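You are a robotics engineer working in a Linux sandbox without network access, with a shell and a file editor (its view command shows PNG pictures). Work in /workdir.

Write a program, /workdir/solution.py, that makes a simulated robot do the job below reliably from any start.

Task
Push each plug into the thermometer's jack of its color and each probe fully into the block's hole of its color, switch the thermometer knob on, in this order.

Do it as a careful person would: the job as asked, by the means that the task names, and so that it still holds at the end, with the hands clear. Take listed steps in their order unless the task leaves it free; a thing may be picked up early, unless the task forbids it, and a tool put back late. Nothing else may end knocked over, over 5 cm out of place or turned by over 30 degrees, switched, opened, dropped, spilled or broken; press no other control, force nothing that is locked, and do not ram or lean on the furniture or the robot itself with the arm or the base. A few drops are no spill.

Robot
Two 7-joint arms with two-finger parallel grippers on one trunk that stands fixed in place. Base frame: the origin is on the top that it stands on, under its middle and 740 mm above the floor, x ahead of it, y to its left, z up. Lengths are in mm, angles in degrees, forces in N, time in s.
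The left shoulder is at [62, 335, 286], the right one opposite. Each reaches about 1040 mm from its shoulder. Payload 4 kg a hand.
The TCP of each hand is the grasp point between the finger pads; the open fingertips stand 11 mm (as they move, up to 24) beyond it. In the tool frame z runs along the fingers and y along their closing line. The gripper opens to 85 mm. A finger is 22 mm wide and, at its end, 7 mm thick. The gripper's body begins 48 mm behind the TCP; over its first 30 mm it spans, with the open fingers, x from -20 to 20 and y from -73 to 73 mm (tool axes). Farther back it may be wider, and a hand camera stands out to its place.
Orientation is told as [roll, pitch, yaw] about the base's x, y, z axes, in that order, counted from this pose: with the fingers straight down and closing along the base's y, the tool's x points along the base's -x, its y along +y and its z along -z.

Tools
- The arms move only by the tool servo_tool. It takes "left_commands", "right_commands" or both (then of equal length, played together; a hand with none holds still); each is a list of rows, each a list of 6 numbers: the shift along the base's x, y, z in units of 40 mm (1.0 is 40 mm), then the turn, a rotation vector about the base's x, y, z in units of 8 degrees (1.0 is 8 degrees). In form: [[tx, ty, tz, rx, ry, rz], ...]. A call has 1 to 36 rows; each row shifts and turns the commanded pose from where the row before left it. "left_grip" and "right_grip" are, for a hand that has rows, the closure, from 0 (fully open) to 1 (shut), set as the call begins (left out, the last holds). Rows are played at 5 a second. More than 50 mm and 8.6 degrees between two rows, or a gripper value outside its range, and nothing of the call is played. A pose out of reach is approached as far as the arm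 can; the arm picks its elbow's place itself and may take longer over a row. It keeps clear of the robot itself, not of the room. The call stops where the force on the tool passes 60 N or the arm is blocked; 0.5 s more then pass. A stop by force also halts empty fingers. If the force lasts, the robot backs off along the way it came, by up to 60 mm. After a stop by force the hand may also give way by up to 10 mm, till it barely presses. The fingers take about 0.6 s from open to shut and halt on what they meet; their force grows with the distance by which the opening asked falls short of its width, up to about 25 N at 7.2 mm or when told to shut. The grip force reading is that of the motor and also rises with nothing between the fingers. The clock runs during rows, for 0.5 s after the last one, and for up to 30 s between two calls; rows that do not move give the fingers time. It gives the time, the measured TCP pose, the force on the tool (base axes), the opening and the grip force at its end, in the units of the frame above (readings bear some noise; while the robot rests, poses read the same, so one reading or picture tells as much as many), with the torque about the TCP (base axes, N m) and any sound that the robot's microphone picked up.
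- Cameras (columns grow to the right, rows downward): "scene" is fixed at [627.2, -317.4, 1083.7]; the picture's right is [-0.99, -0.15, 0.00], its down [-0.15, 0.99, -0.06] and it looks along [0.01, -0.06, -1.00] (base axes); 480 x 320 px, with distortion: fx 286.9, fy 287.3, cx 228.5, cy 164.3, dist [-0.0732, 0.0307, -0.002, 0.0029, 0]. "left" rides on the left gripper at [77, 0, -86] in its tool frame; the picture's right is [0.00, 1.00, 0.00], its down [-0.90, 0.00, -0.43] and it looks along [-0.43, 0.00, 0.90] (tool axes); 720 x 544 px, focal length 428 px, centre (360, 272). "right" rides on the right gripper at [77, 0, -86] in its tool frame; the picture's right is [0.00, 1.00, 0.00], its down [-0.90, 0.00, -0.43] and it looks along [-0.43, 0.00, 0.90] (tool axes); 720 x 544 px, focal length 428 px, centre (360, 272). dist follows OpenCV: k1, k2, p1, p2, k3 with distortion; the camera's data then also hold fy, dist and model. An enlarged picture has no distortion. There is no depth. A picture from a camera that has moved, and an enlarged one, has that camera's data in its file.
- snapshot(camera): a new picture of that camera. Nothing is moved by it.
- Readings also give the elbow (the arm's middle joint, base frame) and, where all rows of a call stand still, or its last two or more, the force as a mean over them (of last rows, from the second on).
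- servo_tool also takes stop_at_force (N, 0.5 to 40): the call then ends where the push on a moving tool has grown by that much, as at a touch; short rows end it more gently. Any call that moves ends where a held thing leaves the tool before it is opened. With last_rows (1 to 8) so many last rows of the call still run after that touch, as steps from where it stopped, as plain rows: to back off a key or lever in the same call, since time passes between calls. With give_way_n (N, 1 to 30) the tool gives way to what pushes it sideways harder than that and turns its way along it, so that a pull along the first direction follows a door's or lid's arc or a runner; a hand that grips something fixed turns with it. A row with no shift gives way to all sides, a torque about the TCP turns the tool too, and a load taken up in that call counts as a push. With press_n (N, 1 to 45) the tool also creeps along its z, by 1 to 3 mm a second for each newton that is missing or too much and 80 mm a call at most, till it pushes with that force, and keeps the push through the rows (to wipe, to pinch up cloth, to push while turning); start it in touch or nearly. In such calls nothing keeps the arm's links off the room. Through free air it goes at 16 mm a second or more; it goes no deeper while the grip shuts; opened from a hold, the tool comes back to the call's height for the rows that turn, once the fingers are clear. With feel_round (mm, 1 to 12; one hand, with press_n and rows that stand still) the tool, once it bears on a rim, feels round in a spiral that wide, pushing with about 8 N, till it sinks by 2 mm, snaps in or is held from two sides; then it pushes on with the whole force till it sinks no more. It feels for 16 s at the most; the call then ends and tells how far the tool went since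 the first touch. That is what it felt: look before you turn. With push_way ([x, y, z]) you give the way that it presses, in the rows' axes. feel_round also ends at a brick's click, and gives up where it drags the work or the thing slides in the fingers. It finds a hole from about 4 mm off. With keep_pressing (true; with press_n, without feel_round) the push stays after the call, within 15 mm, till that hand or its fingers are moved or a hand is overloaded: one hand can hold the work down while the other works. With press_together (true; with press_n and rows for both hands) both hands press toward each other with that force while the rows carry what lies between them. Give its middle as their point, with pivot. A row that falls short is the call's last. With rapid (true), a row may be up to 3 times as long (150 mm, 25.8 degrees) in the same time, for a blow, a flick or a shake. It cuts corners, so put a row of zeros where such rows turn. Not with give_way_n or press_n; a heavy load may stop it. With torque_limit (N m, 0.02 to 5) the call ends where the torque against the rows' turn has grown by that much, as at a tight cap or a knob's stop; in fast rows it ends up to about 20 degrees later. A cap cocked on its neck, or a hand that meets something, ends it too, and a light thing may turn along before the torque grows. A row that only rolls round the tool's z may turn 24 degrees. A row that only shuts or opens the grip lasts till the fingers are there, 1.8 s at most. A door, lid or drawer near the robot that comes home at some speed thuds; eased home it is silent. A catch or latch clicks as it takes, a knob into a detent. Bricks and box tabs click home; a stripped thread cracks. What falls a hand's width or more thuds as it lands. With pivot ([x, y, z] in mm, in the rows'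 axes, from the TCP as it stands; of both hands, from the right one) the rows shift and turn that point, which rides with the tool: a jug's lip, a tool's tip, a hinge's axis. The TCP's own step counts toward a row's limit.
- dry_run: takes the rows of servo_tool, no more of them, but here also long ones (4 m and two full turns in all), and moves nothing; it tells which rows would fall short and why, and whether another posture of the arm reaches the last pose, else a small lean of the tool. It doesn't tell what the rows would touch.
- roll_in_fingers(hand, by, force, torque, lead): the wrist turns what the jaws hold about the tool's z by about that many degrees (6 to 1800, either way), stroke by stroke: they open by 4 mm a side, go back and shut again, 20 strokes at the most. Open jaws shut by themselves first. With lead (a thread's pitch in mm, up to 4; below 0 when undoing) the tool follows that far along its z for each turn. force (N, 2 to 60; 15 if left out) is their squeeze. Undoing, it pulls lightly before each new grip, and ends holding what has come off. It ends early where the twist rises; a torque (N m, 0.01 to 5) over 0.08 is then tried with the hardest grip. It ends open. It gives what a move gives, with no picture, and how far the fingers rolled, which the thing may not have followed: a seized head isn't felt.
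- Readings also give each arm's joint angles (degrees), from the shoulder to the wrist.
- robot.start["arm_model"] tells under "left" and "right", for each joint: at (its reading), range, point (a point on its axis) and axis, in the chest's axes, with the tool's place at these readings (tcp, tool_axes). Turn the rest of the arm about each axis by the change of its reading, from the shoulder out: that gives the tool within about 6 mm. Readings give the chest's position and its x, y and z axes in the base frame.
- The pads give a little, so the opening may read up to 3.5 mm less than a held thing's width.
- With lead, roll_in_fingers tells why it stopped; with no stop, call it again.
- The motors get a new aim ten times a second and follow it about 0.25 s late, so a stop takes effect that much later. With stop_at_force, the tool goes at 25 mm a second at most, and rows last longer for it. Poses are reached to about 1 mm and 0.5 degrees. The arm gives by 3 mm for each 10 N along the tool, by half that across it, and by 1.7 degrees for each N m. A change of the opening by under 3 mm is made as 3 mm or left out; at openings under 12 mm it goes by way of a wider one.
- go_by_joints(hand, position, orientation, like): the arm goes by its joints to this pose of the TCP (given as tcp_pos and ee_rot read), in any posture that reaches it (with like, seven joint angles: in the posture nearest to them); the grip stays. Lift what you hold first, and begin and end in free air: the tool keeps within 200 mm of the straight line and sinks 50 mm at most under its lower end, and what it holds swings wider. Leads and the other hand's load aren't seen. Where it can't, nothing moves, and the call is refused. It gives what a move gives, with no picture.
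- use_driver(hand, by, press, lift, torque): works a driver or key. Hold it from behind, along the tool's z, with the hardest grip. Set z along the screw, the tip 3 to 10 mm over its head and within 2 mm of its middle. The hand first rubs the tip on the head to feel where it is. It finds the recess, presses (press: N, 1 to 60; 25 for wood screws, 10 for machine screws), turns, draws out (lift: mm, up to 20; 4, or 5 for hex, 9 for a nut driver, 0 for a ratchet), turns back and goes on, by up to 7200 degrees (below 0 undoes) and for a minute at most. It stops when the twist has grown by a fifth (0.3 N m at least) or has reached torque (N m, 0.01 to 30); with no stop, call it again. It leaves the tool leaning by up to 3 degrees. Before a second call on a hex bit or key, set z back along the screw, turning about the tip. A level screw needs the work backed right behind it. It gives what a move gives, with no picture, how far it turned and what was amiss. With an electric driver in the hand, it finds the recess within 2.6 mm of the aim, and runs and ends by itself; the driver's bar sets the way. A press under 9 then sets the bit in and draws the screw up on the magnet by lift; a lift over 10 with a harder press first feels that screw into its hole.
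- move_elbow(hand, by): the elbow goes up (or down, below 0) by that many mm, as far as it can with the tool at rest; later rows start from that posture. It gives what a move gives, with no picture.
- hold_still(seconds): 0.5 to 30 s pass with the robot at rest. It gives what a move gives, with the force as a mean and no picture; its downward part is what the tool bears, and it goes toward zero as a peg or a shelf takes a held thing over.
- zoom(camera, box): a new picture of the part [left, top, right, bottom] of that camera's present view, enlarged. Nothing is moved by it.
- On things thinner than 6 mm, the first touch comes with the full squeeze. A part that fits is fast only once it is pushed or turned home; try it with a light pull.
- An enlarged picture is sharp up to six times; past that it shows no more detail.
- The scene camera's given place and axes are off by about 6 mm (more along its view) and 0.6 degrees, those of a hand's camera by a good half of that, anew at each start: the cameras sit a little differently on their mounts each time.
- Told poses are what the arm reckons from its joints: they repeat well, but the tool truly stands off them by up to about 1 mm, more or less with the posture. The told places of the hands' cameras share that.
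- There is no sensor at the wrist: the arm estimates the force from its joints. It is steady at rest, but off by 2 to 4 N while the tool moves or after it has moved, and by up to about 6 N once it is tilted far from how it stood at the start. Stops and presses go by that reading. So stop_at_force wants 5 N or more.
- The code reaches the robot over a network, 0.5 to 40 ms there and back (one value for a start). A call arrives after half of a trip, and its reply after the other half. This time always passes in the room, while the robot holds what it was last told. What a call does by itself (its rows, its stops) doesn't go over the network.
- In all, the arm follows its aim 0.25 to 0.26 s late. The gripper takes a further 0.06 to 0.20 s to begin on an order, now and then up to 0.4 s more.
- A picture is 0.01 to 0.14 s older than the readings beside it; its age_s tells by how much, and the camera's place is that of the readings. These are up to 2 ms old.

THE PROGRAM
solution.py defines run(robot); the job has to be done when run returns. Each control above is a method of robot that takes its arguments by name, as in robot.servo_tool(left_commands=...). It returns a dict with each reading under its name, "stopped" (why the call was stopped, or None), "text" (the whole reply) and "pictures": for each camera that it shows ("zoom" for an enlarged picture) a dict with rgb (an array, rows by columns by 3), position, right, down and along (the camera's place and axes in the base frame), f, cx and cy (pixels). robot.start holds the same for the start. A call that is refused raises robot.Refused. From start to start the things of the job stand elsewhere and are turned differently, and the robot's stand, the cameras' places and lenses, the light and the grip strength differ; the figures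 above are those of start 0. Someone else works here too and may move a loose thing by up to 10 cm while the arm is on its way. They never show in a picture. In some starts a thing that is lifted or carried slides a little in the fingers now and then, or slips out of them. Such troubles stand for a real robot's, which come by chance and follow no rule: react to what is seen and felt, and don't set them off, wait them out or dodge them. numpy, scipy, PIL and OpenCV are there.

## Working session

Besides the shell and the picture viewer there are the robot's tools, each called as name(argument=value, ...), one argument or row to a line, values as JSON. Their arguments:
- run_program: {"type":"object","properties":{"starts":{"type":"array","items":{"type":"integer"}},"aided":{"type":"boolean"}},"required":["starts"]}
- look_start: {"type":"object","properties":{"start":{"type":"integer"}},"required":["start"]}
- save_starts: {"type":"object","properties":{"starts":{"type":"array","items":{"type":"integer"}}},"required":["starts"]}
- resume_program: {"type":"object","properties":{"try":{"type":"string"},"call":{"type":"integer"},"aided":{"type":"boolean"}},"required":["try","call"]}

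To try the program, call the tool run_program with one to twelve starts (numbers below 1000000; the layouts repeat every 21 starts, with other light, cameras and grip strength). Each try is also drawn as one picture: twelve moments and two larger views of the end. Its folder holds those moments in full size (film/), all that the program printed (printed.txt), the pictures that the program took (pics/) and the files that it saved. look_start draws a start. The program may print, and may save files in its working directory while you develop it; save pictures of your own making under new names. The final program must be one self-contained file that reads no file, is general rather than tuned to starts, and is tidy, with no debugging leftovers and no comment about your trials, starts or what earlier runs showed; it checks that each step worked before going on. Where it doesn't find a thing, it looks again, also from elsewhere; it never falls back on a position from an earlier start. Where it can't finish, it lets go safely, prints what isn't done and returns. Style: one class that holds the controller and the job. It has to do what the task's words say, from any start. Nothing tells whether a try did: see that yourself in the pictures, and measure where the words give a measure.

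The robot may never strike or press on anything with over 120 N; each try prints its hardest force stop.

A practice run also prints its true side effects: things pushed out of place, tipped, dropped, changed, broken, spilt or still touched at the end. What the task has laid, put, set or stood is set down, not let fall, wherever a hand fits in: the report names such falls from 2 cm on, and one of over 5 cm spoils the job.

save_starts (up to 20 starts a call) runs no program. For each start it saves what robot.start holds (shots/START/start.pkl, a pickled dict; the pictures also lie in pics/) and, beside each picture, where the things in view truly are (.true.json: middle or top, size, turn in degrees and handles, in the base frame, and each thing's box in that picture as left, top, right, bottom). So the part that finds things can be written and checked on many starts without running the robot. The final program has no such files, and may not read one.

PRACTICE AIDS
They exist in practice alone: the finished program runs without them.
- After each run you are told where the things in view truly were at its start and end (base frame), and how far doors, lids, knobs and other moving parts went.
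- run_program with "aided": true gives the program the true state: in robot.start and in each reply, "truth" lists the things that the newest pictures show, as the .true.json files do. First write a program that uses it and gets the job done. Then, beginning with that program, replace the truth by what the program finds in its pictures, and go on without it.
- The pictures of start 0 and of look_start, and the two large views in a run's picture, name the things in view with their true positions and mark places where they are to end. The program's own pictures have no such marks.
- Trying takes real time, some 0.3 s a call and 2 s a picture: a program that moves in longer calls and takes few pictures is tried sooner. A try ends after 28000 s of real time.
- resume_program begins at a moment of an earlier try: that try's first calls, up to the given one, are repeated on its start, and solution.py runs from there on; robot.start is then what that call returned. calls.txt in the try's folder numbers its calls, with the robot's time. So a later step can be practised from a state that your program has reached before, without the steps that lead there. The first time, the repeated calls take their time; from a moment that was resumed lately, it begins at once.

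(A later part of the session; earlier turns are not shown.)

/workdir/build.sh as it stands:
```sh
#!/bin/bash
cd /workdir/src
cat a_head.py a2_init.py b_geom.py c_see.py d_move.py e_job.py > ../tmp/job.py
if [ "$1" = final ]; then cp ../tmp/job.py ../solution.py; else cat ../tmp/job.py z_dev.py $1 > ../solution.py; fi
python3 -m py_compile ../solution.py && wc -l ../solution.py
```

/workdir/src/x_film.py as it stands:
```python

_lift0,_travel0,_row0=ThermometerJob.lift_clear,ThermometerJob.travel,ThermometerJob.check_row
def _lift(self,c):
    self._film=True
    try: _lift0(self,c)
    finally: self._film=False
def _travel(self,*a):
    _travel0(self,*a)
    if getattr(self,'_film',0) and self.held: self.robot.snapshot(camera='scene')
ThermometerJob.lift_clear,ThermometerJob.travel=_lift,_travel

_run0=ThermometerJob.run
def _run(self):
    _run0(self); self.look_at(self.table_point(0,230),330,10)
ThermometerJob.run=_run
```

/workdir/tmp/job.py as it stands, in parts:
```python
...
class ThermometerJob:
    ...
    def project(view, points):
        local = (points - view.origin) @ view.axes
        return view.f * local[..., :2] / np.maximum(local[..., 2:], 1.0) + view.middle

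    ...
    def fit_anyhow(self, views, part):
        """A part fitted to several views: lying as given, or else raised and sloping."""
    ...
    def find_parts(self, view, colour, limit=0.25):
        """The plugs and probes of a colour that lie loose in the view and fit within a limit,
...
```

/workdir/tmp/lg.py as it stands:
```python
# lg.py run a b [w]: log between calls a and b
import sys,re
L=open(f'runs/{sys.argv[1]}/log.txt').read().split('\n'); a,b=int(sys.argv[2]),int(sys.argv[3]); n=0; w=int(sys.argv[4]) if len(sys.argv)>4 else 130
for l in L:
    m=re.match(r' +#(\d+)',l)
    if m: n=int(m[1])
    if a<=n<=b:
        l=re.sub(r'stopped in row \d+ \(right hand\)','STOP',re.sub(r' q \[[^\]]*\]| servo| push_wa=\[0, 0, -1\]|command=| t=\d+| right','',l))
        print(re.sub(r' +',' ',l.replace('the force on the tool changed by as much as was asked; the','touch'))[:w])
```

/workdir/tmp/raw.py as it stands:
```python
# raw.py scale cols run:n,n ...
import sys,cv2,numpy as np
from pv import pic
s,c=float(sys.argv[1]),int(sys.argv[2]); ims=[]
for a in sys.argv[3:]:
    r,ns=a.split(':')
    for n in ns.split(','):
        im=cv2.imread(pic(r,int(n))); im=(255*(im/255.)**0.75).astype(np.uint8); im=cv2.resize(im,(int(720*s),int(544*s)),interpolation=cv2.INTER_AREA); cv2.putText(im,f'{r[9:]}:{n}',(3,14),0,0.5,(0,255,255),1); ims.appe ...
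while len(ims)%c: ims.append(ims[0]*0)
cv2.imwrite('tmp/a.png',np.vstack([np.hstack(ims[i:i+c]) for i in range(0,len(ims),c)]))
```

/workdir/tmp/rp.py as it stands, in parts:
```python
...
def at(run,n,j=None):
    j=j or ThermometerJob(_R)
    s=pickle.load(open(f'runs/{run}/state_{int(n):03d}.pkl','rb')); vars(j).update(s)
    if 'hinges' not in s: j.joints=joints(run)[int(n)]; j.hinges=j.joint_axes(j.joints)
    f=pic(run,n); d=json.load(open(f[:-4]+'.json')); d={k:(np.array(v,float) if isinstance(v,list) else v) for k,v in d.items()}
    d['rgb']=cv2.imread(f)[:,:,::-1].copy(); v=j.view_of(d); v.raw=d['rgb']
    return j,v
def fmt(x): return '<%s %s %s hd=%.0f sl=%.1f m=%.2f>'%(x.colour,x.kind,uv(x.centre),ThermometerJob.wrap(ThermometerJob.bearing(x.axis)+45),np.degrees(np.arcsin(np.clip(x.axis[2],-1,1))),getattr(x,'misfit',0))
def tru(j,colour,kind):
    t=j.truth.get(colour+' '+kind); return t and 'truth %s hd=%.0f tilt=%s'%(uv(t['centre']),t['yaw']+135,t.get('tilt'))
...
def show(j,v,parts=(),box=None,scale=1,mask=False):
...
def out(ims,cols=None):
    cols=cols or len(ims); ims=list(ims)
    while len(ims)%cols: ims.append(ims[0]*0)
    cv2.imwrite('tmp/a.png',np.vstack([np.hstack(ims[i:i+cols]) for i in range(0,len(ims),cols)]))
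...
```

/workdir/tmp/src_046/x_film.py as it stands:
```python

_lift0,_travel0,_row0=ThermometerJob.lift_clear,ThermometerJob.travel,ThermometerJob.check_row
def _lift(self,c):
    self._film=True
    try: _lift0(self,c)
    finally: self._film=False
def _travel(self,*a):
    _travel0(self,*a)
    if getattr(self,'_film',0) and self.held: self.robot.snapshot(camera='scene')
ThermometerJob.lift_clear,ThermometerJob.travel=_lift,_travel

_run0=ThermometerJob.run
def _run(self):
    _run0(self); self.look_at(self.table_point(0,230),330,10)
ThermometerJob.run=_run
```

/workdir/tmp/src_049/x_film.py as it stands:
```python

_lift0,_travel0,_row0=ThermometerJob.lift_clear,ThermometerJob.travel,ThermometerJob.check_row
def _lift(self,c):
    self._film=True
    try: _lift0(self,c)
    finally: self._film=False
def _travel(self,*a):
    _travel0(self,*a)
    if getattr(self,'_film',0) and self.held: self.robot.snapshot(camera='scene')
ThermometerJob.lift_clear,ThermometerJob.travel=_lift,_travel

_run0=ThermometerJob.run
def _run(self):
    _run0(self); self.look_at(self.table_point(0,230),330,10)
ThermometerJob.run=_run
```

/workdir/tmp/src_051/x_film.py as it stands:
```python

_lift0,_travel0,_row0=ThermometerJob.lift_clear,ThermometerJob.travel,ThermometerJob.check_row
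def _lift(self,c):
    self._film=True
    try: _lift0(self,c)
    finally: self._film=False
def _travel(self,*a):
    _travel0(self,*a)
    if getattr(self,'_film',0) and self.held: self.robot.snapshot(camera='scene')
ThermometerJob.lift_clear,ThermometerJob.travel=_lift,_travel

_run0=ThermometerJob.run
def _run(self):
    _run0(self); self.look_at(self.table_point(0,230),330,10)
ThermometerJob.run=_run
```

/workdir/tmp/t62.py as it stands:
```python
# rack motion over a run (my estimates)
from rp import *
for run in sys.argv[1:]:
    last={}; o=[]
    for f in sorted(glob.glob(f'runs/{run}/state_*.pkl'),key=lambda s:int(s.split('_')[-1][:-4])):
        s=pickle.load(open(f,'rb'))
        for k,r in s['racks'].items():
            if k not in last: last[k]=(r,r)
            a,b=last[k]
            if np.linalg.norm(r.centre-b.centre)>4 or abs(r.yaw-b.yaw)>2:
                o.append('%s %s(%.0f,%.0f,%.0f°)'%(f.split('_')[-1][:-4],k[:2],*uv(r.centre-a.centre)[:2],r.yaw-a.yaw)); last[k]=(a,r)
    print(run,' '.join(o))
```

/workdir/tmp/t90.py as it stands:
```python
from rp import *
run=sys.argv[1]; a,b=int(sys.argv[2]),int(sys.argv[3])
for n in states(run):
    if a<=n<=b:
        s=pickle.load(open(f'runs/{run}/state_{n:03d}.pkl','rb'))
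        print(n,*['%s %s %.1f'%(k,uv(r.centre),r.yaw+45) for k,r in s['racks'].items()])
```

View /workdir/tmp/a.png

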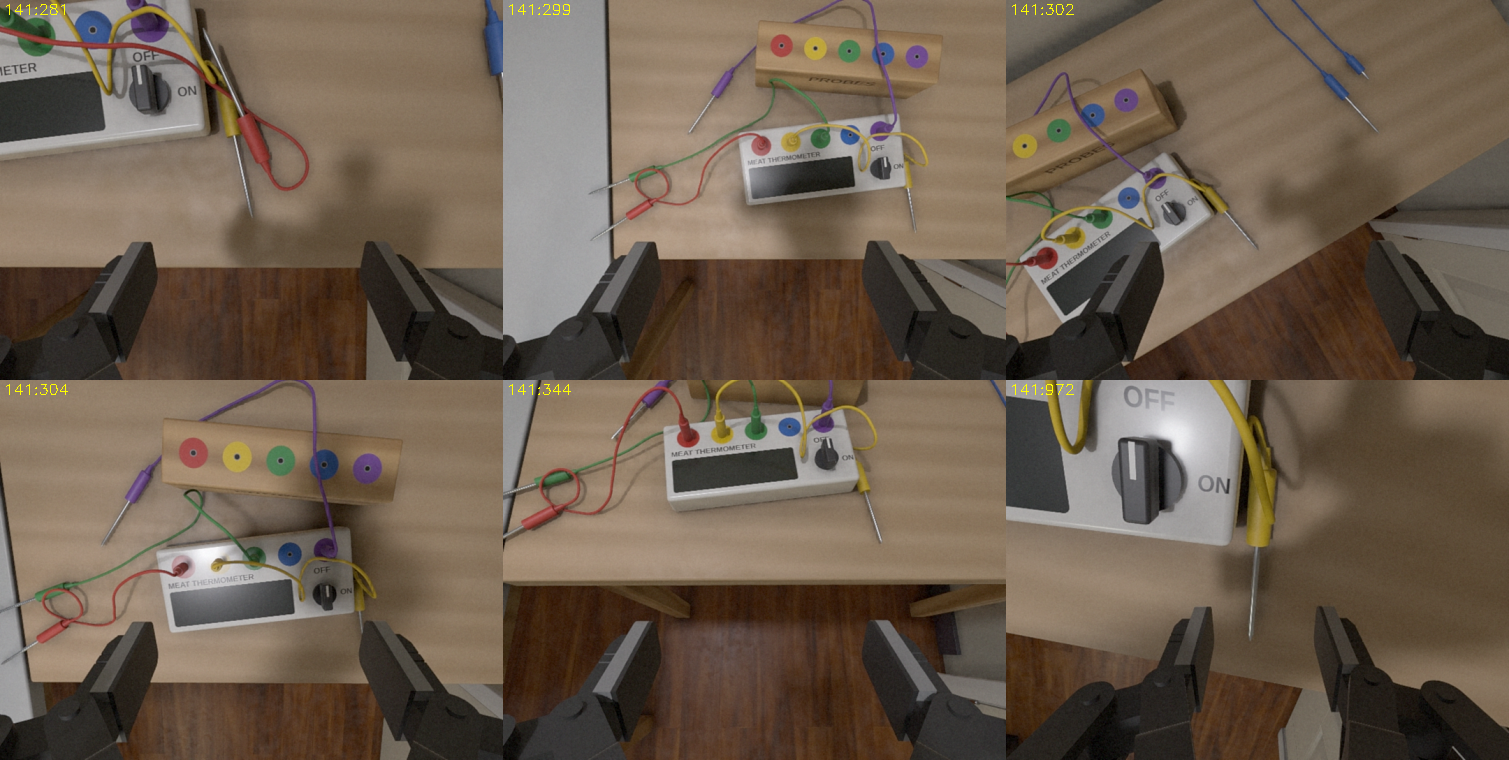

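```bash
cd /workdir && sed -n 195,345p src/c_see.py; cat tmp/rp.py | head -70
```

```text
            keep &= np.linalg.norm(self.on_level(view.origin, rays, rack.top) - self.socket(rack, part.colour),
                                   axis=1) > self.DISC_RADIUS + 1
        return Record(origin=view.origin, rays=rays[keep], pixel=distance / view.f, stride=stride,
                      values=view.masks[part.colour][window].ravel()[keep])

    def fit_outline(self, views, shape, spread):
        """Fits shape(x), a part, to its colour in the views; x stays within about `spread` of 0.

        The part comes back with its misfit (0 is perfect), the share of it that was in view and
        the share of it in which its colour was missing.
        """
        x = np.zeros(len(spread))
        for blur in (1.5, 0.0):
            patches = [self.patch(view, shape(x), 3 + 3 * blur) for view in views]

            def cover(patch, part):
                gap = self.outside(patch.origin, patch.rays, part) + self.THINNING.get(part.colour, 0) * patch.pixel
                return 0.5 - 0.5 * np.tanh(gap / (2 * max(blur, 0.55 * patch.pixel)))

            def errors(x):
                part = shape(x)
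                return np.concatenate([(cover(p, part) - p.values) * p.pixel * p.stride for p in patches]
                                      + [0.5 * x / spread])

            x = least_squares(errors, x, max_nfev=20, xtol=1e-3, ftol=1e-4, method="lm").x
        part = shape(x)
        patches = [self.patch(view, part, 5) for view in views]
        models = [cover(patch, part) for patch in patches]
        part.misfit = max(float(np.sum((model - patch.values) ** 2) + 1) / (model.sum() + 1)
                          for model, patch in zip(models, patches))
        part.missing = max(float(model @ (1 - patch.values) + 1) / (model.sum() + 1)
                           for model, patch in zip(models, patches))
        half = self.PARTS[part.kind].half
        line = part.centre + np.linspace(-half - 3, half + 14, 12)[None, :, None] * part.axis
        part.seen = min(float(self.sample(view, view.open, line).mean()) for view in views)
        return part

    def fit_lying(self, views, part, free):
        """Refines a part's pose; its height and slope are `free` only with two views or more."""
        yaw, slope = self.bearing(part.axis), np.degrees(np.arcsin(part.axis[2]))

        def shape(x):
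            rise = np.radians(slope + x[4])
            return Record(colour=part.colour, kind=part.kind, centre=part.centre + x[:3],
                          axis=self.heading(yaw + x[3]) * np.cos(rise) + UP * np.sin(rise))

        spread = np.array([20, 20, 10, 40, 20] if free else [20, 20, 0.05, 40, 0.1])
        return self.fit_outline(views, shape, spread)

    def fit_anyhow(self, views, part):
        """A part fitted to several views: lying as given, or else raised and sloping."""
        flat, guesses = self.fit_lying(views, part, False), [part]
        if flat.misfit > 0.3:
            ray = (views[0].origin - part.centre) / (views[0].origin - part.centre)[2]
            guesses += [Record(colour=part.colour, kind=part.kind, centre=part.centre + rise * ray,
                               axis=self.unit(self.heading(self.bearing(part.axis)) + slope * UP))
                        for rise, slope in product((-15, 0, 15, 30, 50, 70, 90), (-0.6, 0, 0.6))]
        size = self.PARTS[part.kind]
        raised = [fit for fit in (self.fit_lying(views, guess, True) for guess in guesses)
                  if fit.centre[2] > size.radius + size.half * abs(fit.axis[2]) - 2 and fit.misfit < flat.misfit - 0.04]
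        return min([flat] + raised, key=lambda fit: fit.misfit)

    def within(self, rack, points, margin=0.0):
        """Whether points lie over a rack."""
        offset = points - rack.centre
        behind = offset @ self.heading(rack.yaw + 90)
        return ((np.abs(offset @ self.heading(rack.yaw)) < self.RACK_HALF + margin)
                & (behind > -rack.front - margin) & (behind < rack.back + margin))

    def seated_part(self, colour, kind):
        centre = self.socket(self.racks[kind], colour) + self.PARTS[kind].half * UP
        return Record(colour=colour, kind=kind, centre=centre, axis=UP)

    def find_parts(self, view, colour, limit=0.25):
        """The plugs and probes of a colour that lie loose in the view and fit within a limit,
        best fit first."""
        rays = view.rays @ view.axes.T
        mask = (view.masks[colour] * view.open > 0.45) & (rays[..., 2] < -0.25)
        for kind, rack in self.racks.items():
            on_top = self.on_level(view.origin, rays[mask], rack.top)
            loose = np.linalg.norm(on_top - self.socket(rack, colour), axis=1) > self.DISC_RADIUS + 2
            if (colour, kind) in self.seated:
                loose &= self.outside(view.origin, rays[mask], self.seated_part(colour, kind)) > 2.5
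            mask[mask] = loose
        mask = cv2.morphologyEx(mask.astype(np.uint8), cv2.MORPH_CLOSE, np.ones((3, 3), np.uint8))
        pixel = (view.origin[2] - 6) / np.maximum(-rays[..., 2], 0.25) / view.f
        width = cv2.distanceTransform(mask, cv2.DIST_L2, 5) * pixel
        count, labels = cv2.connectedComponents((width > 3.9).astype(np.uint8))
        found = []
        for label in range(1, count):
            blob = rays[labels == label]
            floor = 0.0
            for rack in self.racks.values():
                if self.within(rack, self.on_level(view.origin, blob.mean(0), rack.top + 6)):
                    floor = rack.top
            points = self.on_level(view.origin, blob, floor + 6.5)
            centre = points.mean(0)
            inward = (centre - self.table.front) @ self.table.inward
            if (len(points) < 8 or width[labels == label].max() > 11
                    or not -15 < inward < self.TABLE_DEPTH + 15 or np.ptp(points, axis=0).max() > 80):
                continue
            axis = np.linalg.eigh(np.cov(points.T))[1][:, 2]
            guesses = [Record(colour=colour, kind=kind, axis=self.heading(self.bearing(axis) + flip),
                              centre=np.array([*centre[:2], floor + size.radius]))
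                       for (kind, size), flip in product(self.PARTS.items(), (0, 180))
                       if (colour, kind) not in self.seated]
            fits = [self.fit_lying([view], guess, False) for guess in guesses]
            found += sorted((fit for fit in fits if fit.seen > 0.95), key=lambda fit: fit.misfit)[:1]
        return sorted((part for part in found if part.misfit < limit), key=lambda part: part.misfit)

    def fit_held(self, first, second, hole):
        """The held part, in the room, fitted to two views with different things behind it.

        Its body is the colour that both views share, and what changes between them lies behind
        it. Its rear face is brighter than its side. A needle shows against the disc round `hole`.
        """
        part, axes = self.in_room(self.held, second.tool), second.tool[1]
        size, origin = self.PARTS[part.kind], second.origin
        ways = np.stack([part.axis, axes[:, 1], np.cross(part.axis, axes[:, 1])])
        scale = np.linalg.norm(part.centre - origin) / second.f
        body = np.minimum(1.5 * np.minimum(first.masks[part.colour], second.masks[part.colour]), 1)
        change = np.linalg.norm(2 * np.log(first.rgb / second.rgb), axis=2)
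        # Between the pads the body mirrors the fingers, so colour that is missing counts little
        # unless something behind it shows there. The cord does not count at all.
        behind = 0.2 + 0.8 * np.clip((change - 0.5) / 0.4, 0, 1)
        thick = cv2.morphologyEx(body, cv2.MORPH_OPEN, cv2.getStructuringElement(cv2.MORPH_ELLIPSE, (21, 21)))
        thick[int(self.project(second, part.centre + size.half * part.axis)[1]):] = 1
        window = np.s_[190:450:2, 310:410]
        free = ((second.open > 0) & (body < thick + 0.3))[window]
        rays, body, behind = second.rays[window][free] @ second.axes.T, body[window][free], behind[window][free]
        disc = self.plane_grid(hole, 12.5, 0.5)
        radius = np.linalg.norm(disc - hole, axis=2)
        others = sum(mask for name, mask in second.masks.items() if name != part.colour)
        shown = ((radius > 3.8) & (radius < 12.5) & (self.sample(second, second.open - others, disc) > 0.7)
                 & (part.kind == "probe"))
        disc_rays = self.unit(disc - origin)[shown]
        bare = 1 - self.sample(second, second.masks[part.colour], disc)[shown]
        arc = np.radians(np.arange(-50, 51, 10))[:, None]
        shades = {soft: cv2.GaussianBlur(first.shade + second.shade, (0, 0), 1.5 * soft) / 2 for soft in (1.5, 0.5)}

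        def shape(x):
            axis = self.unit(self.turn(axes[:, 1], x[3]) @ part.axis + np.radians(x[4]) * axes[:, 1])
            return Record(colour=part.colour, kind=part.kind, axis=axis,
                          centre=part.centre + x[:3] @ ways + size.half / 2 * (part.axis - axis))

        def errors(x, soft, keep):
            trial = shape(x)
            miss = 0.5 - 0.5 * np.tanh(self.outside(origin, rays[keep], trial) / soft) - body[keep]
            miss *= np.where(miss > 0, behind[keep], 1.0)
            needle = 0.5 - 0.5 * np.tanh(self.outside(origin, disc_rays, trial, True) / soft) - bare
            spokes = np.cos(arc) * np.cross(axes[:, 1], trial.axis) + np.sin(arc) * axes[:, 1]
import sys,pickle,json,glob,re; sys.path.insert(0,'/workdir/tmp')
from job import *
from pv import pic
np.set_printoptions(precision=1,suppress=True,linewidth=200)
U=np.array([1,-1,0])/2**.5;V=np.array([1,1,0])/2**.5
def uv(p): p=np.asarray(p,float); return np.array([p@U,p@V,p[2]])
def xy(u,v,z): return U*u+V*v+UP*z
class _R: Refused=KeyError; start=pickle.load(open('/workdir/shots/0/start.pkl','rb'))
import functools
@functools.lru_cache(None)
def joints(run):
    Q={};q=None
    for l in open(f'runs/{run}/log.txt'):
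        m=re.search(r' q \[([^]]*)\]',l)
        if m: q=np.array(m[1].split(),float)
        m=re.match(r' +#(\d+) (snap|zoom)',l)
        if m: Q[int(m[1])]=q
    return Q
def states(run): return sorted(int(f.split('_')[-1][:-4]) for f in glob.glob(f'runs/{run}/state_*.pkl'))
def at(run,n,j=None):
    j=j or ThermometerJob(_R)
    s=pickle.load(open(f'runs/{run}/state_{int(n):03d}.pkl','rb')); vars(j).update(s)
    if 'hinges' not in s: j.joints=joints(run)[int(n)]; j.hinges=j.joint_axes(j.joints)
    f=pic(run,n); d=json.load(open(f[:-4]+'.json')); d={k:(np.array(v,float) if isinstance(v,list) else v) for k,v in d.items()}
    d['rgb']=cv2.imread(f)[:,:,::-1].copy(); v=j.view_of(d); v.raw=d['rgb']
    return j,v
def fmt(x): return '<%s %s %s hd=%.0f sl=%.1f m=%.2f>'%(x.colour,x.kind,uv(x.centre),ThermometerJob.wrap(ThermometerJob.bearing(x.axis)+45),np.degrees(np.arcsin(np.clip(x.axis[2],-1,1))),getattr(x,'misfit',0))
def tru(j,colour,kind):
    t=j.truth.get(colour+' '+kind); return t and 'truth %s hd=%.0f tilt=%s'%(uv(t['centre']),t['yaw']+135,t.get('tilt'))
def mid(p): return uv(p.centre-p.axis*(2 if p.kind=='plug' else 30))
BGR=dict(red=(0,0,255),yellow=(0,255,255),green=(0,255,0),blue=(255,120,0),purple=(255,0,200))
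def show(j,v,parts=(),box=None,scale=1,mask=False):
    im=(255*(v.raw[:,:,::-1]/255.)**0.8).astype(np.uint8)
    if mask: im=np.clip(sum(v.masks[k][...,None]*np.array(BGR[k]) for k in BGR)+(1-v.open[...,None])*60,0,255).astype(np.uint8)
    x0,y0,x1,y1=box or (0,0,720,544)
    im=cv2.resize(im[y0:y1,x0:x1],None,fx=scale,fy=scale,interpolation=cv2.INTER_CUBIC)
    rays=(v.rays[y0:y1,x0:x1]@v.axes.T).reshape(-1,3)
    for p in parts:
        for pin in(False,True):
            d=cv2.resize(j.outside(v.origin,rays,p,pin).reshape(y1-y0,x1-x0),im.shape[1::-1])
            cv2.drawContours(im,cv2.findContours((d<0).astype(np.uint8),cv2.RETR_LIST,cv2.CHAIN_APPROX_NONE)[0],-1,(255,255,0) if pin else (255,255,255),1)
    return im
def out(ims,cols=None):
    cols=cols or len(ims); ims=list(ims)
    while len(ims)%cols: ims.append(ims[0]*0)
    cv2.imwrite('tmp/a.png',np.vstack([np.hstack(ims[i:i+cols]) for i in range(0,len(ims),cols)]))
def picks(run):
    L=open(f'runs/{run}/log.txt').read().split('\n')
    for i,l in enumerate(L):
        m=re.match(r'> pick \(<(\w+) (\w+).*<view (\d+)>,<grip (\S+) (\S+) (\S+)',l)
        if m:
            n=[re.match(r' +#(\d+) snap',k) for k in L[i+1:i+8]]; n=[k for k in n if k]
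            if n: yield m[1],m[2],int(m[3]),int(n[0][1]),tuple(map(int,m.groups()[3:]))
```

```bash
cd /workdir && sed -n 1,195p src/c_see.py
```

```text
    # ------------------------------------------------------------------ pictures

    def view_of(self, picture):
        """A picture with its camera, a soft mask for each colour and the fingers' shadow."""
        rgb = cv2.GaussianBlur(picture["rgb"].astype(np.float32), (0, 0), 0.7) + 6
        red, blue = np.log(rgb[..., 0] / rgb[..., 1]), np.log(rgb[..., 2] / rgb[..., 1])
        wood = np.clip((0.35 * red - 0.6 * blue) / 0.4825, 0, 1)
        vivid = np.hypot(red - 0.35 * wood, blue + 0.6 * wood)
        hue = np.degrees(np.arctan2(blue + 0.3, red - 0.2))
        masks = {name: np.clip((vivid / level - 0.3) / 0.7, 0, 1)
                 * (np.abs(self.wrap(hue - middle)) < width)
                 for name, (middle, width, level) in self.COLOURS.items()}
        rows, columns = np.indices(red.shape) + 0.5
        rays = self.unit(np.dstack([columns - picture["cx"], rows - picture["cy"],
                                    np.full(red.shape, picture["f"])]))
        told = np.stack([picture[name] for name in ("right", "down", "along")], 1)
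        view = Record(rgb=np.sqrt(rgb), shade=np.log(rgb.mean(2)), masks=masks, rays=rays,
                      f=picture["f"], middle=np.array([picture["cx"], picture["cy"]]) - 0.5,
                      told=(np.array(picture["position"]), told), hinges=self.hinges,
                      tool=(self.tcp, self.axes))
        view.origin, view.axes = self.mounted(view, self.mount, self.offsets)
        in_tool = rays @ (self.axes.T @ view.axes).T
        origin = (view.origin - self.tcp) @ self.axes
        hidden = np.zeros(red.shape, bool)
        for face in (12.0, 4.0, -4.0, -12.0):
            reach = (face - origin[0]) / np.minimum(in_tool[..., 0], -1e-3)
            y, z = (origin[k] + reach * in_tool[..., k] for k in (1, 2))
            beside, behind = np.abs(y) - self.opening / 2, self.finger_reach(self.opening) - z
            hidden |= (behind > -1) & (beside > -0.7) & ((beside < 17) | (behind > 32 + face))
        view.open = (~hidden).astype(np.float32)
        return view

    @staticmethod
    def finger_reach(opening):
        """How far the fingertips stand beyond the TCP."""
        return float(np.interp(opening, [12, 34, 60, 85], [24, 23.3, 19, 11]))

    def mounted(self, view, mount, offsets):
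        """The camera's place and axes, corrected for the joints and for how it sits on its mount."""
        origin, axes = self.corrected(view.told, view.hinges, offsets)
        return origin + axes @ mount[:3], axes @ Rotation.from_rotvec(mount[3:], degrees=True).as_matrix()

    @staticmethod
    def project(view, points):
        local = (points - view.origin) @ view.axes
        return view.f * local[..., :2] / np.maximum(local[..., 2:], 1.0) + view.middle

    def sample(self, view, image, points):
        """The image's values at a two-dimensional array of points in the room."""
        pixels = np.clip(self.project(view, points), -9, 9999).astype(np.float32)
        return cv2.remap(image, pixels[..., 0], pixels[..., 1], cv2.INTER_LINEAR)

    def plane_grid(self, centre, half, step=1.0, yaw=0.0):
        """A level square of points; columns run along `yaw` and rows to its left."""
        span = np.arange(-half, half + step / 2, step)
        return (centre + span[None, :, None] * self.heading(yaw)
                + span[:, None, None] * self.heading(yaw + 90))

    @staticmethod
    def on_level(origin, rays, height):
        return origin + rays * ((height - origin[2]) / np.minimum(rays[..., 2:], -1e-3))

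    # ------------------------------------------------------------------ thermometer and block

    def find_rack(self, view, kind, near, half, known=None):
        """Finds a row of five coloured discs at the height of this rack, or returns None."""
        size, step = self.RACKS[kind], 2.0
        grid = self.plane_grid(np.array([near[0], near[1], size.top]), half + 100, step)
        radius = np.hypot(*np.mgrid[-10:11, -10:11]) * step
        inside, ring = (radius > 5) & (radius < 13), (radius > 15.5) & (radius < 20)
        kernel = (inside / inside.sum() - ring / ring.sum()).astype(np.float32)
        discs = {name: cv2.filter2D(self.sample(view, mask * view.open, grid), -1, kernel)
                 for name, mask in view.masks.items()}
        slots = [discs[name] for name in known.order] if known else [np.max(list(discs.values()), 0)] * 5
        facing = self.bearing(near - self.shoulder) - 90
        best, count = (0.0,), len(grid) - 100
        for yaw in known.yaw + np.arange(-30, 31, 1.5) if known else facing + np.arange(-90, 90, 1.5):
            shifts = np.round(50 + np.outer(np.arange(-2, 3), self.heading(yaw)[:2])
                              * self.SOCKET_STEP / step).astype(int)
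            total = sum(disc[y:y + count, x:x + count] for disc, (x, y) in zip(slots, shifts))
            y, x = np.unravel_index(total.argmax(), total.shape)
            if total[y, x] > best[0]:
                best = total[y, x], yaw, grid[y + 50, x + 50], shifts + (x, y)
        if best[0] < (1.9 if known else 3.5):
            return None
        order = known.order if known else [max(discs, key=lambda name: discs[name][y, x])
                                           for x, y in best[3]]
        if len(set(order)) < 5:
            return None
        return Record(kind=kind, centre=best[2], yaw=float(best[1]), order=order, **vars(size),
                      faintest=min(discs[name][y, x] for name, (x, y) in zip(order, best[3])))

    def disc_middles(self, view, rack):
        """Rays (camera axes) to the middles of the discs whose rims show, and their places."""
        spokes = self.heading(np.arange(0, 360, 7.5))
        radii = self.DISC_RADIUS + np.arange(-4.875, 4, 0.25)
        rays, places = [], []
        for slot, colour in enumerate(rack.order):
            centre = self.socket(rack, colour)
            clear = view.open - sum(mask for name, mask in view.masks.items() if name != colour)
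            for _ in range(3):
                points = centre + spokes[:, None] * radii[None, :, None]
                profile = self.sample(view, view.masks[colour], points)
                level = profile[:, :4].mean(1)
                good = ((level > 0.6) & (profile[:, -4:].mean(1) < 0.15)
                        & (self.sample(view, clear, points).min(1) > 0.6))
                if good.sum() < 12:
                    break
                edge = 0.25 * np.minimum(profile[good] / level[good, None], 1).sum(1) - 4.5
                fit = least_squares(lambda x: np.append(spokes[good, :2] @ x[:2] + x[2] - edge, x[2] / 2),
                                    np.zeros(3), loss="cauchy", f_scale=0.3)
                centre = centre + [*fit.x[:2], 0]
            if good.sum() >= 24 and np.sum(np.abs(fit.fun) < 0.5) >= 22:
                rays.append((centre - view.origin) @ view.axes)
                places.append((slot - 2) * self.SOCKET_STEP)
        return np.reshape(rays, (-1, 3)), np.array(places)

    def disc_errors(self, origin, axes, discs, top, pose):
        points = self.on_level(origin, discs[0] @ axes.T, top)
        return (points[:, :2] - pose[:2] - np.outer(discs[1], self.heading(pose[2])[:2])).ravel()

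    def refine_rack(self, view, rack):
        """The rack fitted to the rims of its discs, or None where too few of them show."""
        discs = self.disc_middles(view, rack)
        if len(discs[1]) < 2:
            return None
        fit = least_squares(lambda pose: self.disc_errors(view.origin, view.axes, discs, rack.top, pose),
                            [*rack.centre[:2], rack.yaw], loss="soft_l1", f_scale=0.4)
        misses = np.sort(np.linalg.norm(fit.fun.reshape(-1, 2), axis=1))
        if misses[-2 if len(misses) > 3 else -1] > 0.7 + 0.008 * np.ptp(discs[1]):
            return None
        return Record(**{**vars(rack), "centre": np.array([*fit.x[:2], rack.top]), "yaw": fit.x[2]})

    def calibrate(self, views):
        """Fits the camera's mount and the joints' offsets to views of the racks from several sides.
        Returns both, and how far the discs then are from agreeing."""
        found = [(view, self.find_rack(view, kind, rack.centre, 20, rack))
                 for view in views for kind, rack in self.racks.items()]
        sightings = [(view, rack, self.disc_middles(view, rack)) for view, rack in found if rack]
        spread = np.repeat([3.0, 0.25, 0.08], [3, 3, 7])

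        def errors(x):
            poses = dict(zip(self.racks, x[13:].reshape(2, 3)))
            return np.concatenate([0.3 * x[:13] / spread] + [
                self.disc_errors(*self.mounted(view, x[:6], x[6:13]), discs, rack.top, poses[rack.kind])
                for view, rack, discs in sightings])

        fit = least_squares(errors, np.concatenate(
            [self.mount, self.offsets] + [[*rack.centre[:2], rack.yaw] for rack in self.racks.values()]), loss="soft_l1")
        return fit.x[:6], fit.x[6:13], float(np.sqrt(np.mean(fit.fun[13:] ** 2)))

    def find_table(self, view, rack):
        """The table's front edge: the longest step from dark to bright before the thermometer."""
        best = (0.0,)
        for yaw in rack.yaw + np.arange(-25, 25.1, 0.5):
            grid = self.plane_grid(rack.centre * (1, 1, 0), 330, 3.0, yaw)[:72]
            seen = self.sample(view, view.open, grid) > 0.99
            strip = self.sample(view, view.shade, grid)
            steps = (np.clip(strip[2:] - strip[:-2], -0.5, 0.5) * (seen[2:] & seen[:-2])).sum(1)
            if steps.max() > best[0]:
                best = steps.max(), yaw, grid[steps.argmax() + 1, 110]
        if best[0] < 12:
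            return None
        return Record(yaw=best[1], front=best[2], along=self.heading(best[1]),
                      inward=self.heading(best[1] + 90))

    # ------------------------------------------------------------------ plugs and probes

    def outside(self, origin, rays, part, pin=False):
        """How far each ray passes outside a part's coloured outline, or that of its pin."""
        size = self.PARTS[part.kind]
        offset, cos = origin - part.centre, rays @ part.axis
        sin = np.sqrt(np.maximum(1 - cos ** 2, 1e-6))
        across = np.abs(rays @ np.cross(part.axis, offset)) / sin
        along = (offset @ part.axis - cos * (rays @ offset)) / sin
        end, wide = size.half, 0.65 * size.radius
        pieces = [(self.POINT - end - size.pin, -end, 2.0), (1.2 - end - size.pin, -end, 0.5)] if pin else [
            (-end, end, size.radius), (end, end + 3, wide), (end + 3, end + 6, wide / 2 + 1.2),
            (end + 6, end + 10, 2.5), (end + 10, end + 14, 1.6)]
        return np.min([np.maximum(across - radius,
                                  np.abs(along - (low + high) / 2 * sin) - (high - low) / 2 * sin
                                  - np.abs(cos) * np.sqrt(np.maximum(radius ** 2 - across ** 2, 0)))
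                       for low, high, radius in pieces], 0)

    def patch(self, view, part, margin):
        """The pixels round a part that nothing hides: their rays and colour values."""
        distance = np.linalg.norm(part.centre - view.origin)
        x, y = self.project(view, part.centre).astype(int)
        half, stride = int((40 + margin) * 1.5 * view.f / distance), max(1, int(0.6 * view.f / distance))
        window = np.s_[max(y - half, 0):max(y + half, 0):stride, max(x - half, 0):max(x + half, 0):stride]
        rays = view.rays[window].reshape(-1, 3) @ view.axes.T
        others = sum(mask[window] for name, mask in view.masks.items() if name != part.colour)
        keep = ((view.open[window] - others).ravel() > 0.6) & (self.outside(view.origin, rays, part) < margin)
        for rack in self.racks.values():
            keep &= np.linalg.norm(self.on_level(view.origin, rays, rack.top) - self.socket(rack, part.colour),
```

```bash
cd /workdir && export PYTHONPATH=$PYTHONPATH:tmp && ./build.sh x_film.py >/dev/null; cat > tmp/t120.py <<'E'
from rp import *
run='044_start141'
vs={}
for n in (335,347,350,337,352,355,344,357,360,331,329,299,302):
    j,v=at(run,n); vs[n]=v
    print(n,[fmt(p)+' miss %.2f'%p.missing for p in j.find_parts(v,'yellow',1.5)])
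print(tru(j,'yellow','probe'))
j,v=at(run,350)
g=j.find_parts(vs[335],'yellow',1.5)[0]
ims=[]
for sign in (1,-1):
    f=j.fit_anyhow([vs[335],vs[347],vs[350]],Record(colour='yellow',kind='probe',centre=g.centre,axis=sign*g.axis)); print(fmt(f),f.missing)
    for n in (335,347,350,331):
        x,y=j.project(vs[n],f.centre).astype(int); x=np.clip(x,90,630); y=np.clip(y,90,454)
        ims.append(show(j,vs[n],[f],(x-90,y-90,x+90,y+90),2))
out(ims,4)
E
python tmp/t120.py
```

```text
335 ['<yellow probe [829.7 137.2   7. ] hd=106 sl=0.0 m=0.26> miss 0.19']
347 []
350 ['<yellow probe [831.1 132.9   7. ] hd=102 sl=-0.0 m=0.12> miss 0.12', '<yellow probe [825.2 154.1   7. ] hd=109 sl=0.0 m=0.38> miss 0.28']
337 ['<yellow probe [839.5 147.3   7. ] hd=123 sl=0.0 m=0.34> miss 0.26', '<yellow probe [834.  147.4   7. ] hd=-83 sl=0.0 m=0.38> miss 0.23', '<yellow probe [834.8 144.1   7. ] hd=-85 sl=-0.0 m=0.38> miss 0.24']
352 []
355 ['<yellow probe [831.1 133.1   7. ] hd=102 sl=-0.0 m=0.13> miss 0.11', '<yellow probe [825.3 151.3   7. ] hd=115 sl=0.0 m=0.35> miss 0.25']
344 ['<yellow probe [833.4 132.7   7. ] hd=91 sl=-0.1 m=0.36> miss 0.48']
357 ['<yellow probe [832. 132.   7.] hd=101 sl=-0.0 m=0.32> miss 0.38']
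360 ['<yellow probe [831.  132.8   7. ] hd=102 sl=-0.0 m=0.10> miss 0.11', '<yellow probe [824.8 154.1   7. ] hd=110 sl=0.0 m=0.38> miss 0.29']
331 ['<yellow probe [826.5 152.7   7. ] hd=106 sl=0.0 m=0.26> miss 0.20']
329 ['<yellow probe [830.  136.4   7. ] hd=106 sl=-0.0 m=0.25> miss 0.18']
299 []
302 ['<yellow probe [829.9 136.9   7. ] hd=106 sl=0.0 m=0.25> miss 0.18']
truth [837.2 101.8   7. ] hd=281 tilt=90
<yellow probe [831.2 132.9   7. ] hd=102 sl=0.0 m=0.38> 0.43199365631047126
<yellow probe [830.2 137.9   7. ] hd=-79 sl=0.0 m=0.45> 0.4810006839437382
```

View /workdir/tmp/a.png

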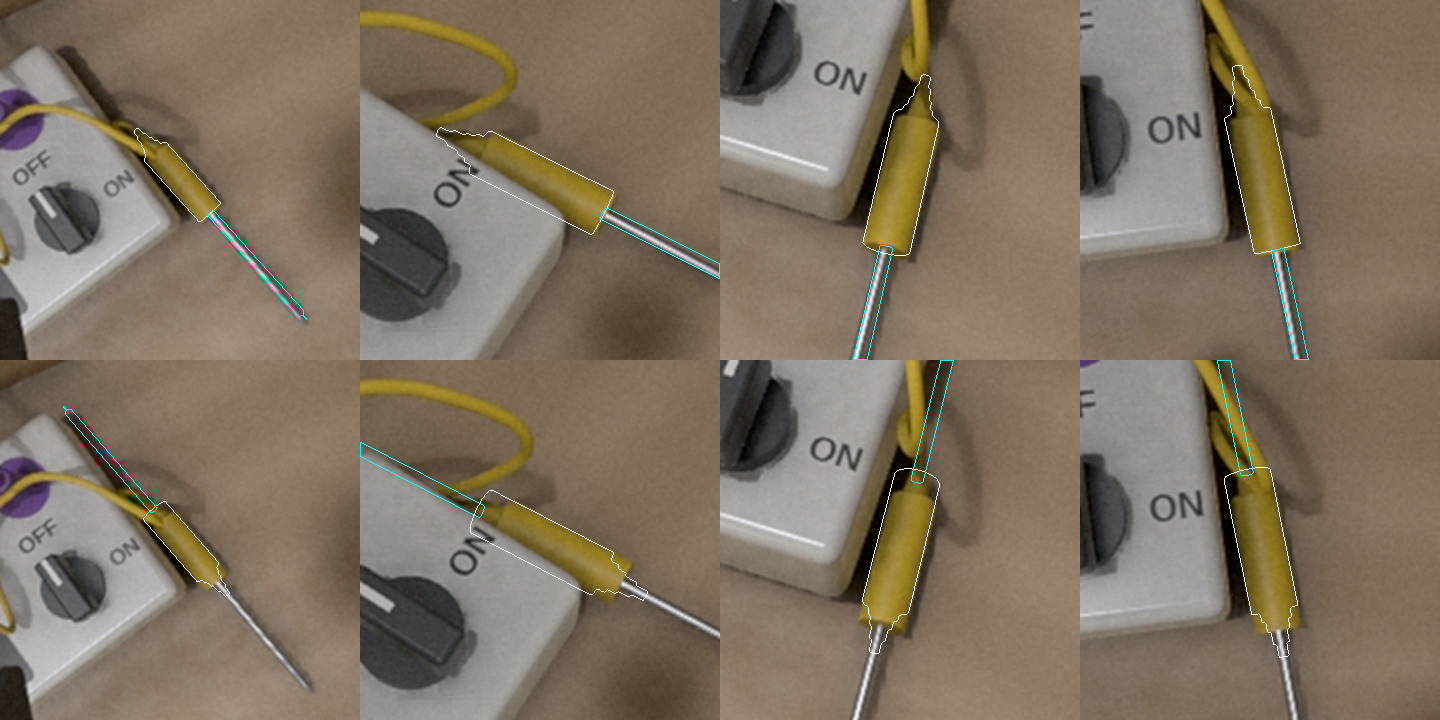

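```bash
cd /workdir && export PYTHONPATH=$PYTHONPATH:tmp && python tmp/lg.py 044_start127 296 340 170 | cut -c1-170 | grep -v truth | head -70
```

```text
 #296 snapshot
 #297 11 [873.3 64.6 302.7] F [ 0.7 -0.7 1.4] w 84.8 
 #298 snapshot
loose (<red probe c=[514.4 55.7 7. ] hd=21 sl=0 m=0.06>,<green probe c=[462.1 211.7 7. ] hd=4 sl=0 m=0.05>,<purple probe c=[517.8 149.9 7. ] hd=50 sl=0 m=0.05>,<yellow pr
> inspect ((yellow,probe))
 #299 9 [833.5 128.2 144.8] F [0.5 0.2 2. ] w 84.8 
 #300 snapshot
< inspect (<yellow probe c=[834.8 198.5 7. ] hd=87 sl=0 m=0.09>,<view 300>)
< choose_grip <grip -20 0 44 r0 cost 80>
> hover (<yellow probe c=[834.8 198.5 7. ] hd=87 sl=0 m=0.09>,<view 300>,<grip -20 0 44 r0 cost 80>)
 #301 3 grip=0.47 [833.5 128.1 145. ] F [0.5 0.2 2. ] w 44.8 
 #302 10 [838.4 239.2 93.6] F [-2.4 -4.2 17.4] w 46.4 
 #303 2 [839.3 239.1 93. ] F [-2.7 -6.9 29.9] w 47.7 
 #304 5 [834.3 239.6 167.5] F [0.1 0. 0.2] w 44.8 
 #305 go_by hand=right positio=[762.4456604649998, -424.9909456079566, 190.0] orienta=[-0.4606943179506427, 20.54361255502562, -137.8989890294977] like=[-22.5158105241378
 #306 6 [837.5 239.7 93.6] F [-1.6 -3.2 16.7] w 46.4 
 #307 2 [838.3 239.8 93.2] F [-4. -6.2 28.1] w 47.7 
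 #308 5 [835.9 238.5 168. ] F [ 1.3 -0.1 1.2] w 44.8 
 #309 go_by hand=right positio=[762.2475951992988, -423.79558736477503, 190.0] orienta=[-0.5610673384694116, 20.443412051249492, -138.0008313174193] like=[-22.36444523477
 #310 6 [835.1 239.4 94.1] F [1.3 1.1 4.2] w 44.8 STOP: the force on the tool passed its limit at 60 N (the reading
 #311 5 [834.9 239.6 189.8] F [0.4 0.3 0.3] w 44.8 
 #312 go_by hand=right positio=[759.7516616978849, -421.79910474400896, 190.0] orienta=[-0.36115950201499086, 20.04381516500053, -137.80138723233014] like=[-22.0396558407
 #313 6 [838.3 239.4 93.3] F [-2.5 -2.8 17.4] w 46.4 
 #314 2 [838.6 239.4 93.3] F [-1.6 -4.3 28.5] w 47.4 
 #315 5 [834.5 238.7 168.3] F [1.6 0.1 0.9] w 44.8 
 #316 go_by hand=right positio=[762.1492700655805, -424.2973686479283, 190.0] orienta=[-0.16095386192528582, 20.34371611663915, -138.0008449750139] like=[-22.236921505308
 #317 6 [837.1 239.9 93.4] F [-3.2 -2.9 17.9] w 46.4 
 #318 2 [838.3 239.9 93.2] F [-5.3 -5.4 29. ] w 48.6 
 #319 5 [835. 238.9 167.7] F [1.3 0.5 0.7] w 46.1 
 #320 go_by hand=right positio=[762.348290256157, -423.7953568010834, 190.0] orienta=[-0.36118964401158393, 20.34343721039977, -137.8007282946238] like=[-22.2340241742852
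!! hover the hand does not get where it is sent
> park ((yellow,probe))
 #321 3 grip=0.0 [838.9 239.4 189.7] F [ 1.1 -0.1 1.4] w 84.8 
> sweep (((yellow,probe)),2)
 #322 12 [618. 90.7 346.5] F [0.5 0. 1.4] w 84.8 
 #323 snapshot
 #324 11 [872.6 64. 302.3] F [0.8 0.5 2.4] w 84.8 
 #325 snapshot
loose (<red probe c=[514.4 56. 7. ] hd=21 sl=0 m=0.06>,<green probe c=[461.9 212.7 7. ] hd=4 sl=0 m=0.05>,<purple probe c=[517.7 150.2 7. ] hd=50 sl=0 m=0.05>,<yellow pro
> inspect ((yellow,probe))
 #326 9 [833.7 128.8 145.5] F [ 2. -0.3 1.9] w 84.8 
 #327 snapshot
< inspect (<yellow probe c=[834.8 198.6 7. ] hd=87 sl=0 m=0.10>,<view 327>)
< choose_grip <grip -20 0 44 r0 cost 79>
> hover (<yellow probe c=[834.8 198.6 7. ] hd=87 sl=0 m=0.10>,<view 327>,<grip -20 0 44 r0 cost 79>)
 #328 3 grip=0.47 [833.7 128.8 145.6] F [ 1.9 -0.3 1.8] w 44.8 
 #329 10 [839.1 239.1 93. ] F [-0.5 -3.3 16.3] w 46.1 
 #330 2 [839.4 239.1 93. ] F [-0.2 -5.3 27.7] w 46.7 
 #331 5 [833.9 238.9 168. ] F [0.9 0.1 0.5] w 44.8 
 #332 go_by hand=right positio=[762.5473004934214, -425.09453881287857, 190.0] orienta=[-0.26094147086748476, 20.44362902577641, -138.00019485489943] like=[-22.3745469862
 #333 6 [836.6 239.4 93.3] F [ 0.9 -0.2 3. ] w 44.8 STOP: the force on the tool passed its limit at 60 N (the reading
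 #334 5 [836.1 239.4 190.5] F [0.8 0.5 1. ] w 44.8 
 #335 go_by hand=right positio=[760.7488227410709, -422.89671491221463, 190.0] orienta=[-0.761212836250965, 20.043389531002806, -137.80126629583532] like=[-22.10936736238
 #336 6 [838.9 238.6 92.8] F [-1.6 -2.8 15.7] w 46.1 
 #337 2 [834.5 239. 72.2] F [ 0.9 -0.2 1.8] w 44.8 
 #338 6 [833.6 239.5 188.7] F [0.3 0.7 0.7] w 44.8 
 #339 go_by hand=right positio=[759.049840183138, -421.7001133960265, 190.0] orienta=[0.3393325591541427, 19.444159127540033, -137.99941726142217] like=[-21.3481258824193
 #340 6 [837.1 239.3 81.7] F [1.7 0.3 1.6] w 44.8 
```

```bash
cd /workdir && export PYTHONPATH=$PYTHONPATH:tmp && python tmp/ev2.py 044_start131 | cut -c1-420; python tmp/t62.py 044_start131
```

```text
044_start131 
18 purple plug 40 lay(528,80,120) 55 seat snap out=-1.5 felt=0.2 
89 green plug 113 seat feel snap out=-0.5 felt=0.3 
140 yellow plug 166 lay(769,61,0) 180 seat snap out=1.5 felt=0.0 
211 red plug 224 lift_clear 251 lay(887,105,90) 271 lay(749,51,0) 289 seat snap out=-1.5 felt=0.3 
319 red probe park 342 lay(441,79,29) 
345 yellow probe park 365 lay(509,77,34) 
368 blue plug 389 lay(769,51,0) 423 examine 427 examine 431 tow 431 lift_clear 483 examine 499 !! pick the fingers did not close on it alone 
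499 blue plug 549 examine 554 examine 558 examine 562 tow 562 lift_clear 616 examine 632 !! pick the fingers did not close on it alone 
632 blue plug 686 examine 690 examine 694 examine 698 tow 698 lift_clear 720 examine 746 lay(749,56,6) 766 seat snap out=-1.5 felt=0.3 
798 blue probe park 820 lay(930,79,149) 823 check_row out=-2 out=1 out=-1.5 out=-2 out=0.5 
826 green probe 841 seat arch-1 pt=0.3,-0.6 snap out=1 out=1.5 felt=0.2 
879 purple probe 897 seat arch-1 pt=0.2,-0.4 snap out=0.5 felt=0.4 
930 blue probe 948 seat arch-1 960 brush 972 brush pt=-0.4,-0.1 snap out=-1 felt=0.3 
1004 yellow probe 1008 turn(green,80) 1036 seat arch1 pt=0.,-1.1 out=2 out=2.5 out=2.5 snap felt=1.5 out=0 out=-0.5 felt=0.7 
1101 red probe 1105 turn(blue,80) 1117 turn(blue,80) 1144 seat arch-1 1156 brush pt=0.2,-0.4 snap out=-1 out=-1.5 felt=0.5 1200 check_row out=-1.5 out=-1.5 out=0.5 out=0 out=1 1204 check_row out=-1 out=1 out=0 out=-1 out=-2 1208 switch
044_start131 015 pl(5,2,0°) 015 pr(6,3,1°) 1024 pr(15,30,26°) 1129 pr(15,25,36°) 1227 pl(10,4,-3°)
```

```bash
cd /workdir && export PYTHONPATH=$PYTHONPATH:tmp && python tmp/lg.py 044_start131 1004 1025 170 | cut -c1-150 | grep -v truth | head -50; python tmp/t90.py 044_start131 995 1135 | head -30;  python tmp/raw.py 0.7 3 044_start131:1008,1020,1024,1105,1117,1129
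```

```text
 #1004 3 [765.4 239.1 150.8] F [ 0.8 -1.8 0.2] w 27.4 
< push_on_end 0.32
> install ((yellow,probe))
> clear_socket ((yellow,probe))
 #1005 10 [773.4 195. 234.1] F [ 0.2 -0.9 -0.8] w 27.4 
 #1006 3 grip=0.0 [773.6 195. 234.2] F [ 0.3 -1. -0.6] w 84.7 
 #1007 7 [669.7 247.4 216.1] F [-0. -1.8 1. ] w 84.7 
 #1008 snapshot
< cords_near {'green'}
< cords_near {'green'}
> turn_part ((green,probe),80)
 #1009 3 grip=0.65 [669.9 247.3 216.3] F [ 0. -1.9 1. ] w 30.4 
 #1010 10 [712.3 297.9 182.2] F [-1.1 -1.3 -0.7] w 30.4 
 #1011 3 [712.6 299. 145. ] F [-0.2 -2.2 -0.7] w 30.4 
 #1012 8 stop_at=6 [712.9 298.7 122. ] F [-0.9 -0.9 -1.1] w 30.4 
 #1013 4 grip=1.0 [712.1 299. 122.6] F [-1. 0.3 -1.7] w 13.7 
 #1014 19 press_n=9.3 [714.5 298.1 122.7] F [-4.5 -2.1 8. ] w 13.3 
 #1015 6 press_n=2.3 [714.5 298.2 122.7] F [-3.5 -0.6 3.4] w 13.3 
 #1016 3 grip=0.65 [715.9 297.4 122.5] F [ 0.4 -2.9 -1.6] w 30.0 
 #1017 4 [714.2 296.8 186.3] F [ 1.3 -0.8 -8.9] w 30.0 
 #1018 3 grip=0.0 [714.1 297.1 186.3] F [-0.3 -0.6 -3.4] w 85.1 
 #1019 10 [670.1 247.4 218.2] F [ 1.2 -1.3 0.6] w 85.1 
 #1020 2 [671.5 246.8 215.9] F [ 0.3 -2.4 0. ] w 85.1 
 #1021 snapshot
< cords_near set()
< cords_near {'green'}
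 #1022 3 grip=0.0 [671.4 246.7 216. ] F [ 0.3 -2.4 0.1] w 85.1 
> sweep (((yellow,probe)))
 #1023 9 [616.7 90.7 345.1] F [ 0.4 -0.8 -0.3] w 85.1 
 #1024 snapshot
loose (<red probe c=[439.8 82.7 7. ] hd=31 sl=0 m=0.07>,<yellow probe c=[522.1 121.2 7. ] hd=48 sl=0 m=0.09>)
< entangled False
> inspect ((yellow,probe))
 #1025 10 [521.8 49.6 144.6] F [ 0.4 -1.4 -0.6] w 85.1 
996 plug [708.5 185.6  34. ] 3.7 probe [713.1 298.7  80. ] 0.3
1008 plug [708.5 185.6  34. ] 3.7 probe [712.9 298.9  80. ] 0.3
1021 plug [708.2 185.6  34. ] 3.7 probe [713.  298.9  80. ] 0.3
1024 plug [708.2 185.8  34. ] 3.7 probe [721.2 328.1  80. ] 24.9
1026 plug [708.6 185.3  34. ] 3.6 probe [721.5 327.6  80. ] 24.8
1029 plug [708.7 185.5  34. ] 3.7 probe [721.5 327.6  80. ] 24.8
1036 plug [708.7 185.5  34. ] 3.7 probe [721.5 327.6  80. ] 24.8
1038 plug [708.7 185.5  34. ] 3.7 probe [721.5 327.6  80. ] 24.8
1040 plug [708.7 185.5  34. ] 3.7 probe [721.  327.6  80. ] 24.8
1042 plug [707.9 184.7  34. ] 3.4 probe [721.4 326.8  80. ] 24.6
1048 plug [707.9 184.7  34. ] 3.4 probe [721.4 326.8  80. ] 24.6
1061 plug [707.9 184.7  34. ] 3.4 probe [721.4 326.8  80. ] 24.6
1067 plug [707.9 184.7  34. ] 3.4 probe [721.4 326.8  80. ] 24.6
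1071 plug [707.9 184.7  34. ] 3.4 probe [721.4 326.8  80. ] 24.6
1074 plug [708.3 185.9  34. ] 3.7 probe [721.3 328.2  80. ] 24.9
1086 plug [708.3 185.9  34. ] 3.7 probe [721.3 328.2  80. ] 24.9
1090 plug [708.3 185.9  34. ] 3.7 probe [721.3 328.2  80. ] 24.9
1093 plug [708.  185.7  34. ] 3.8 probe [721.  328.1  80. ] 24.8
1105 plug [708.  185.7  34. ] 3.8 probe [721.  328.1  80. ] 24.8
1117 plug [708.  185.8  34. ] 3.8 probe [721.  328.1  80. ] 25.0
1129 plug [708.2 185.9  34. ] 3.8 probe [720.9 322.6  80. ] 35.0
1132 plug [708.1 186.   34. ] 3.7 probe [720.6 322.6  80. ] 35.0
1134 plug [708.6 185.6  34. ] 3.6 probe [721. 322.  80.] 35.0
```

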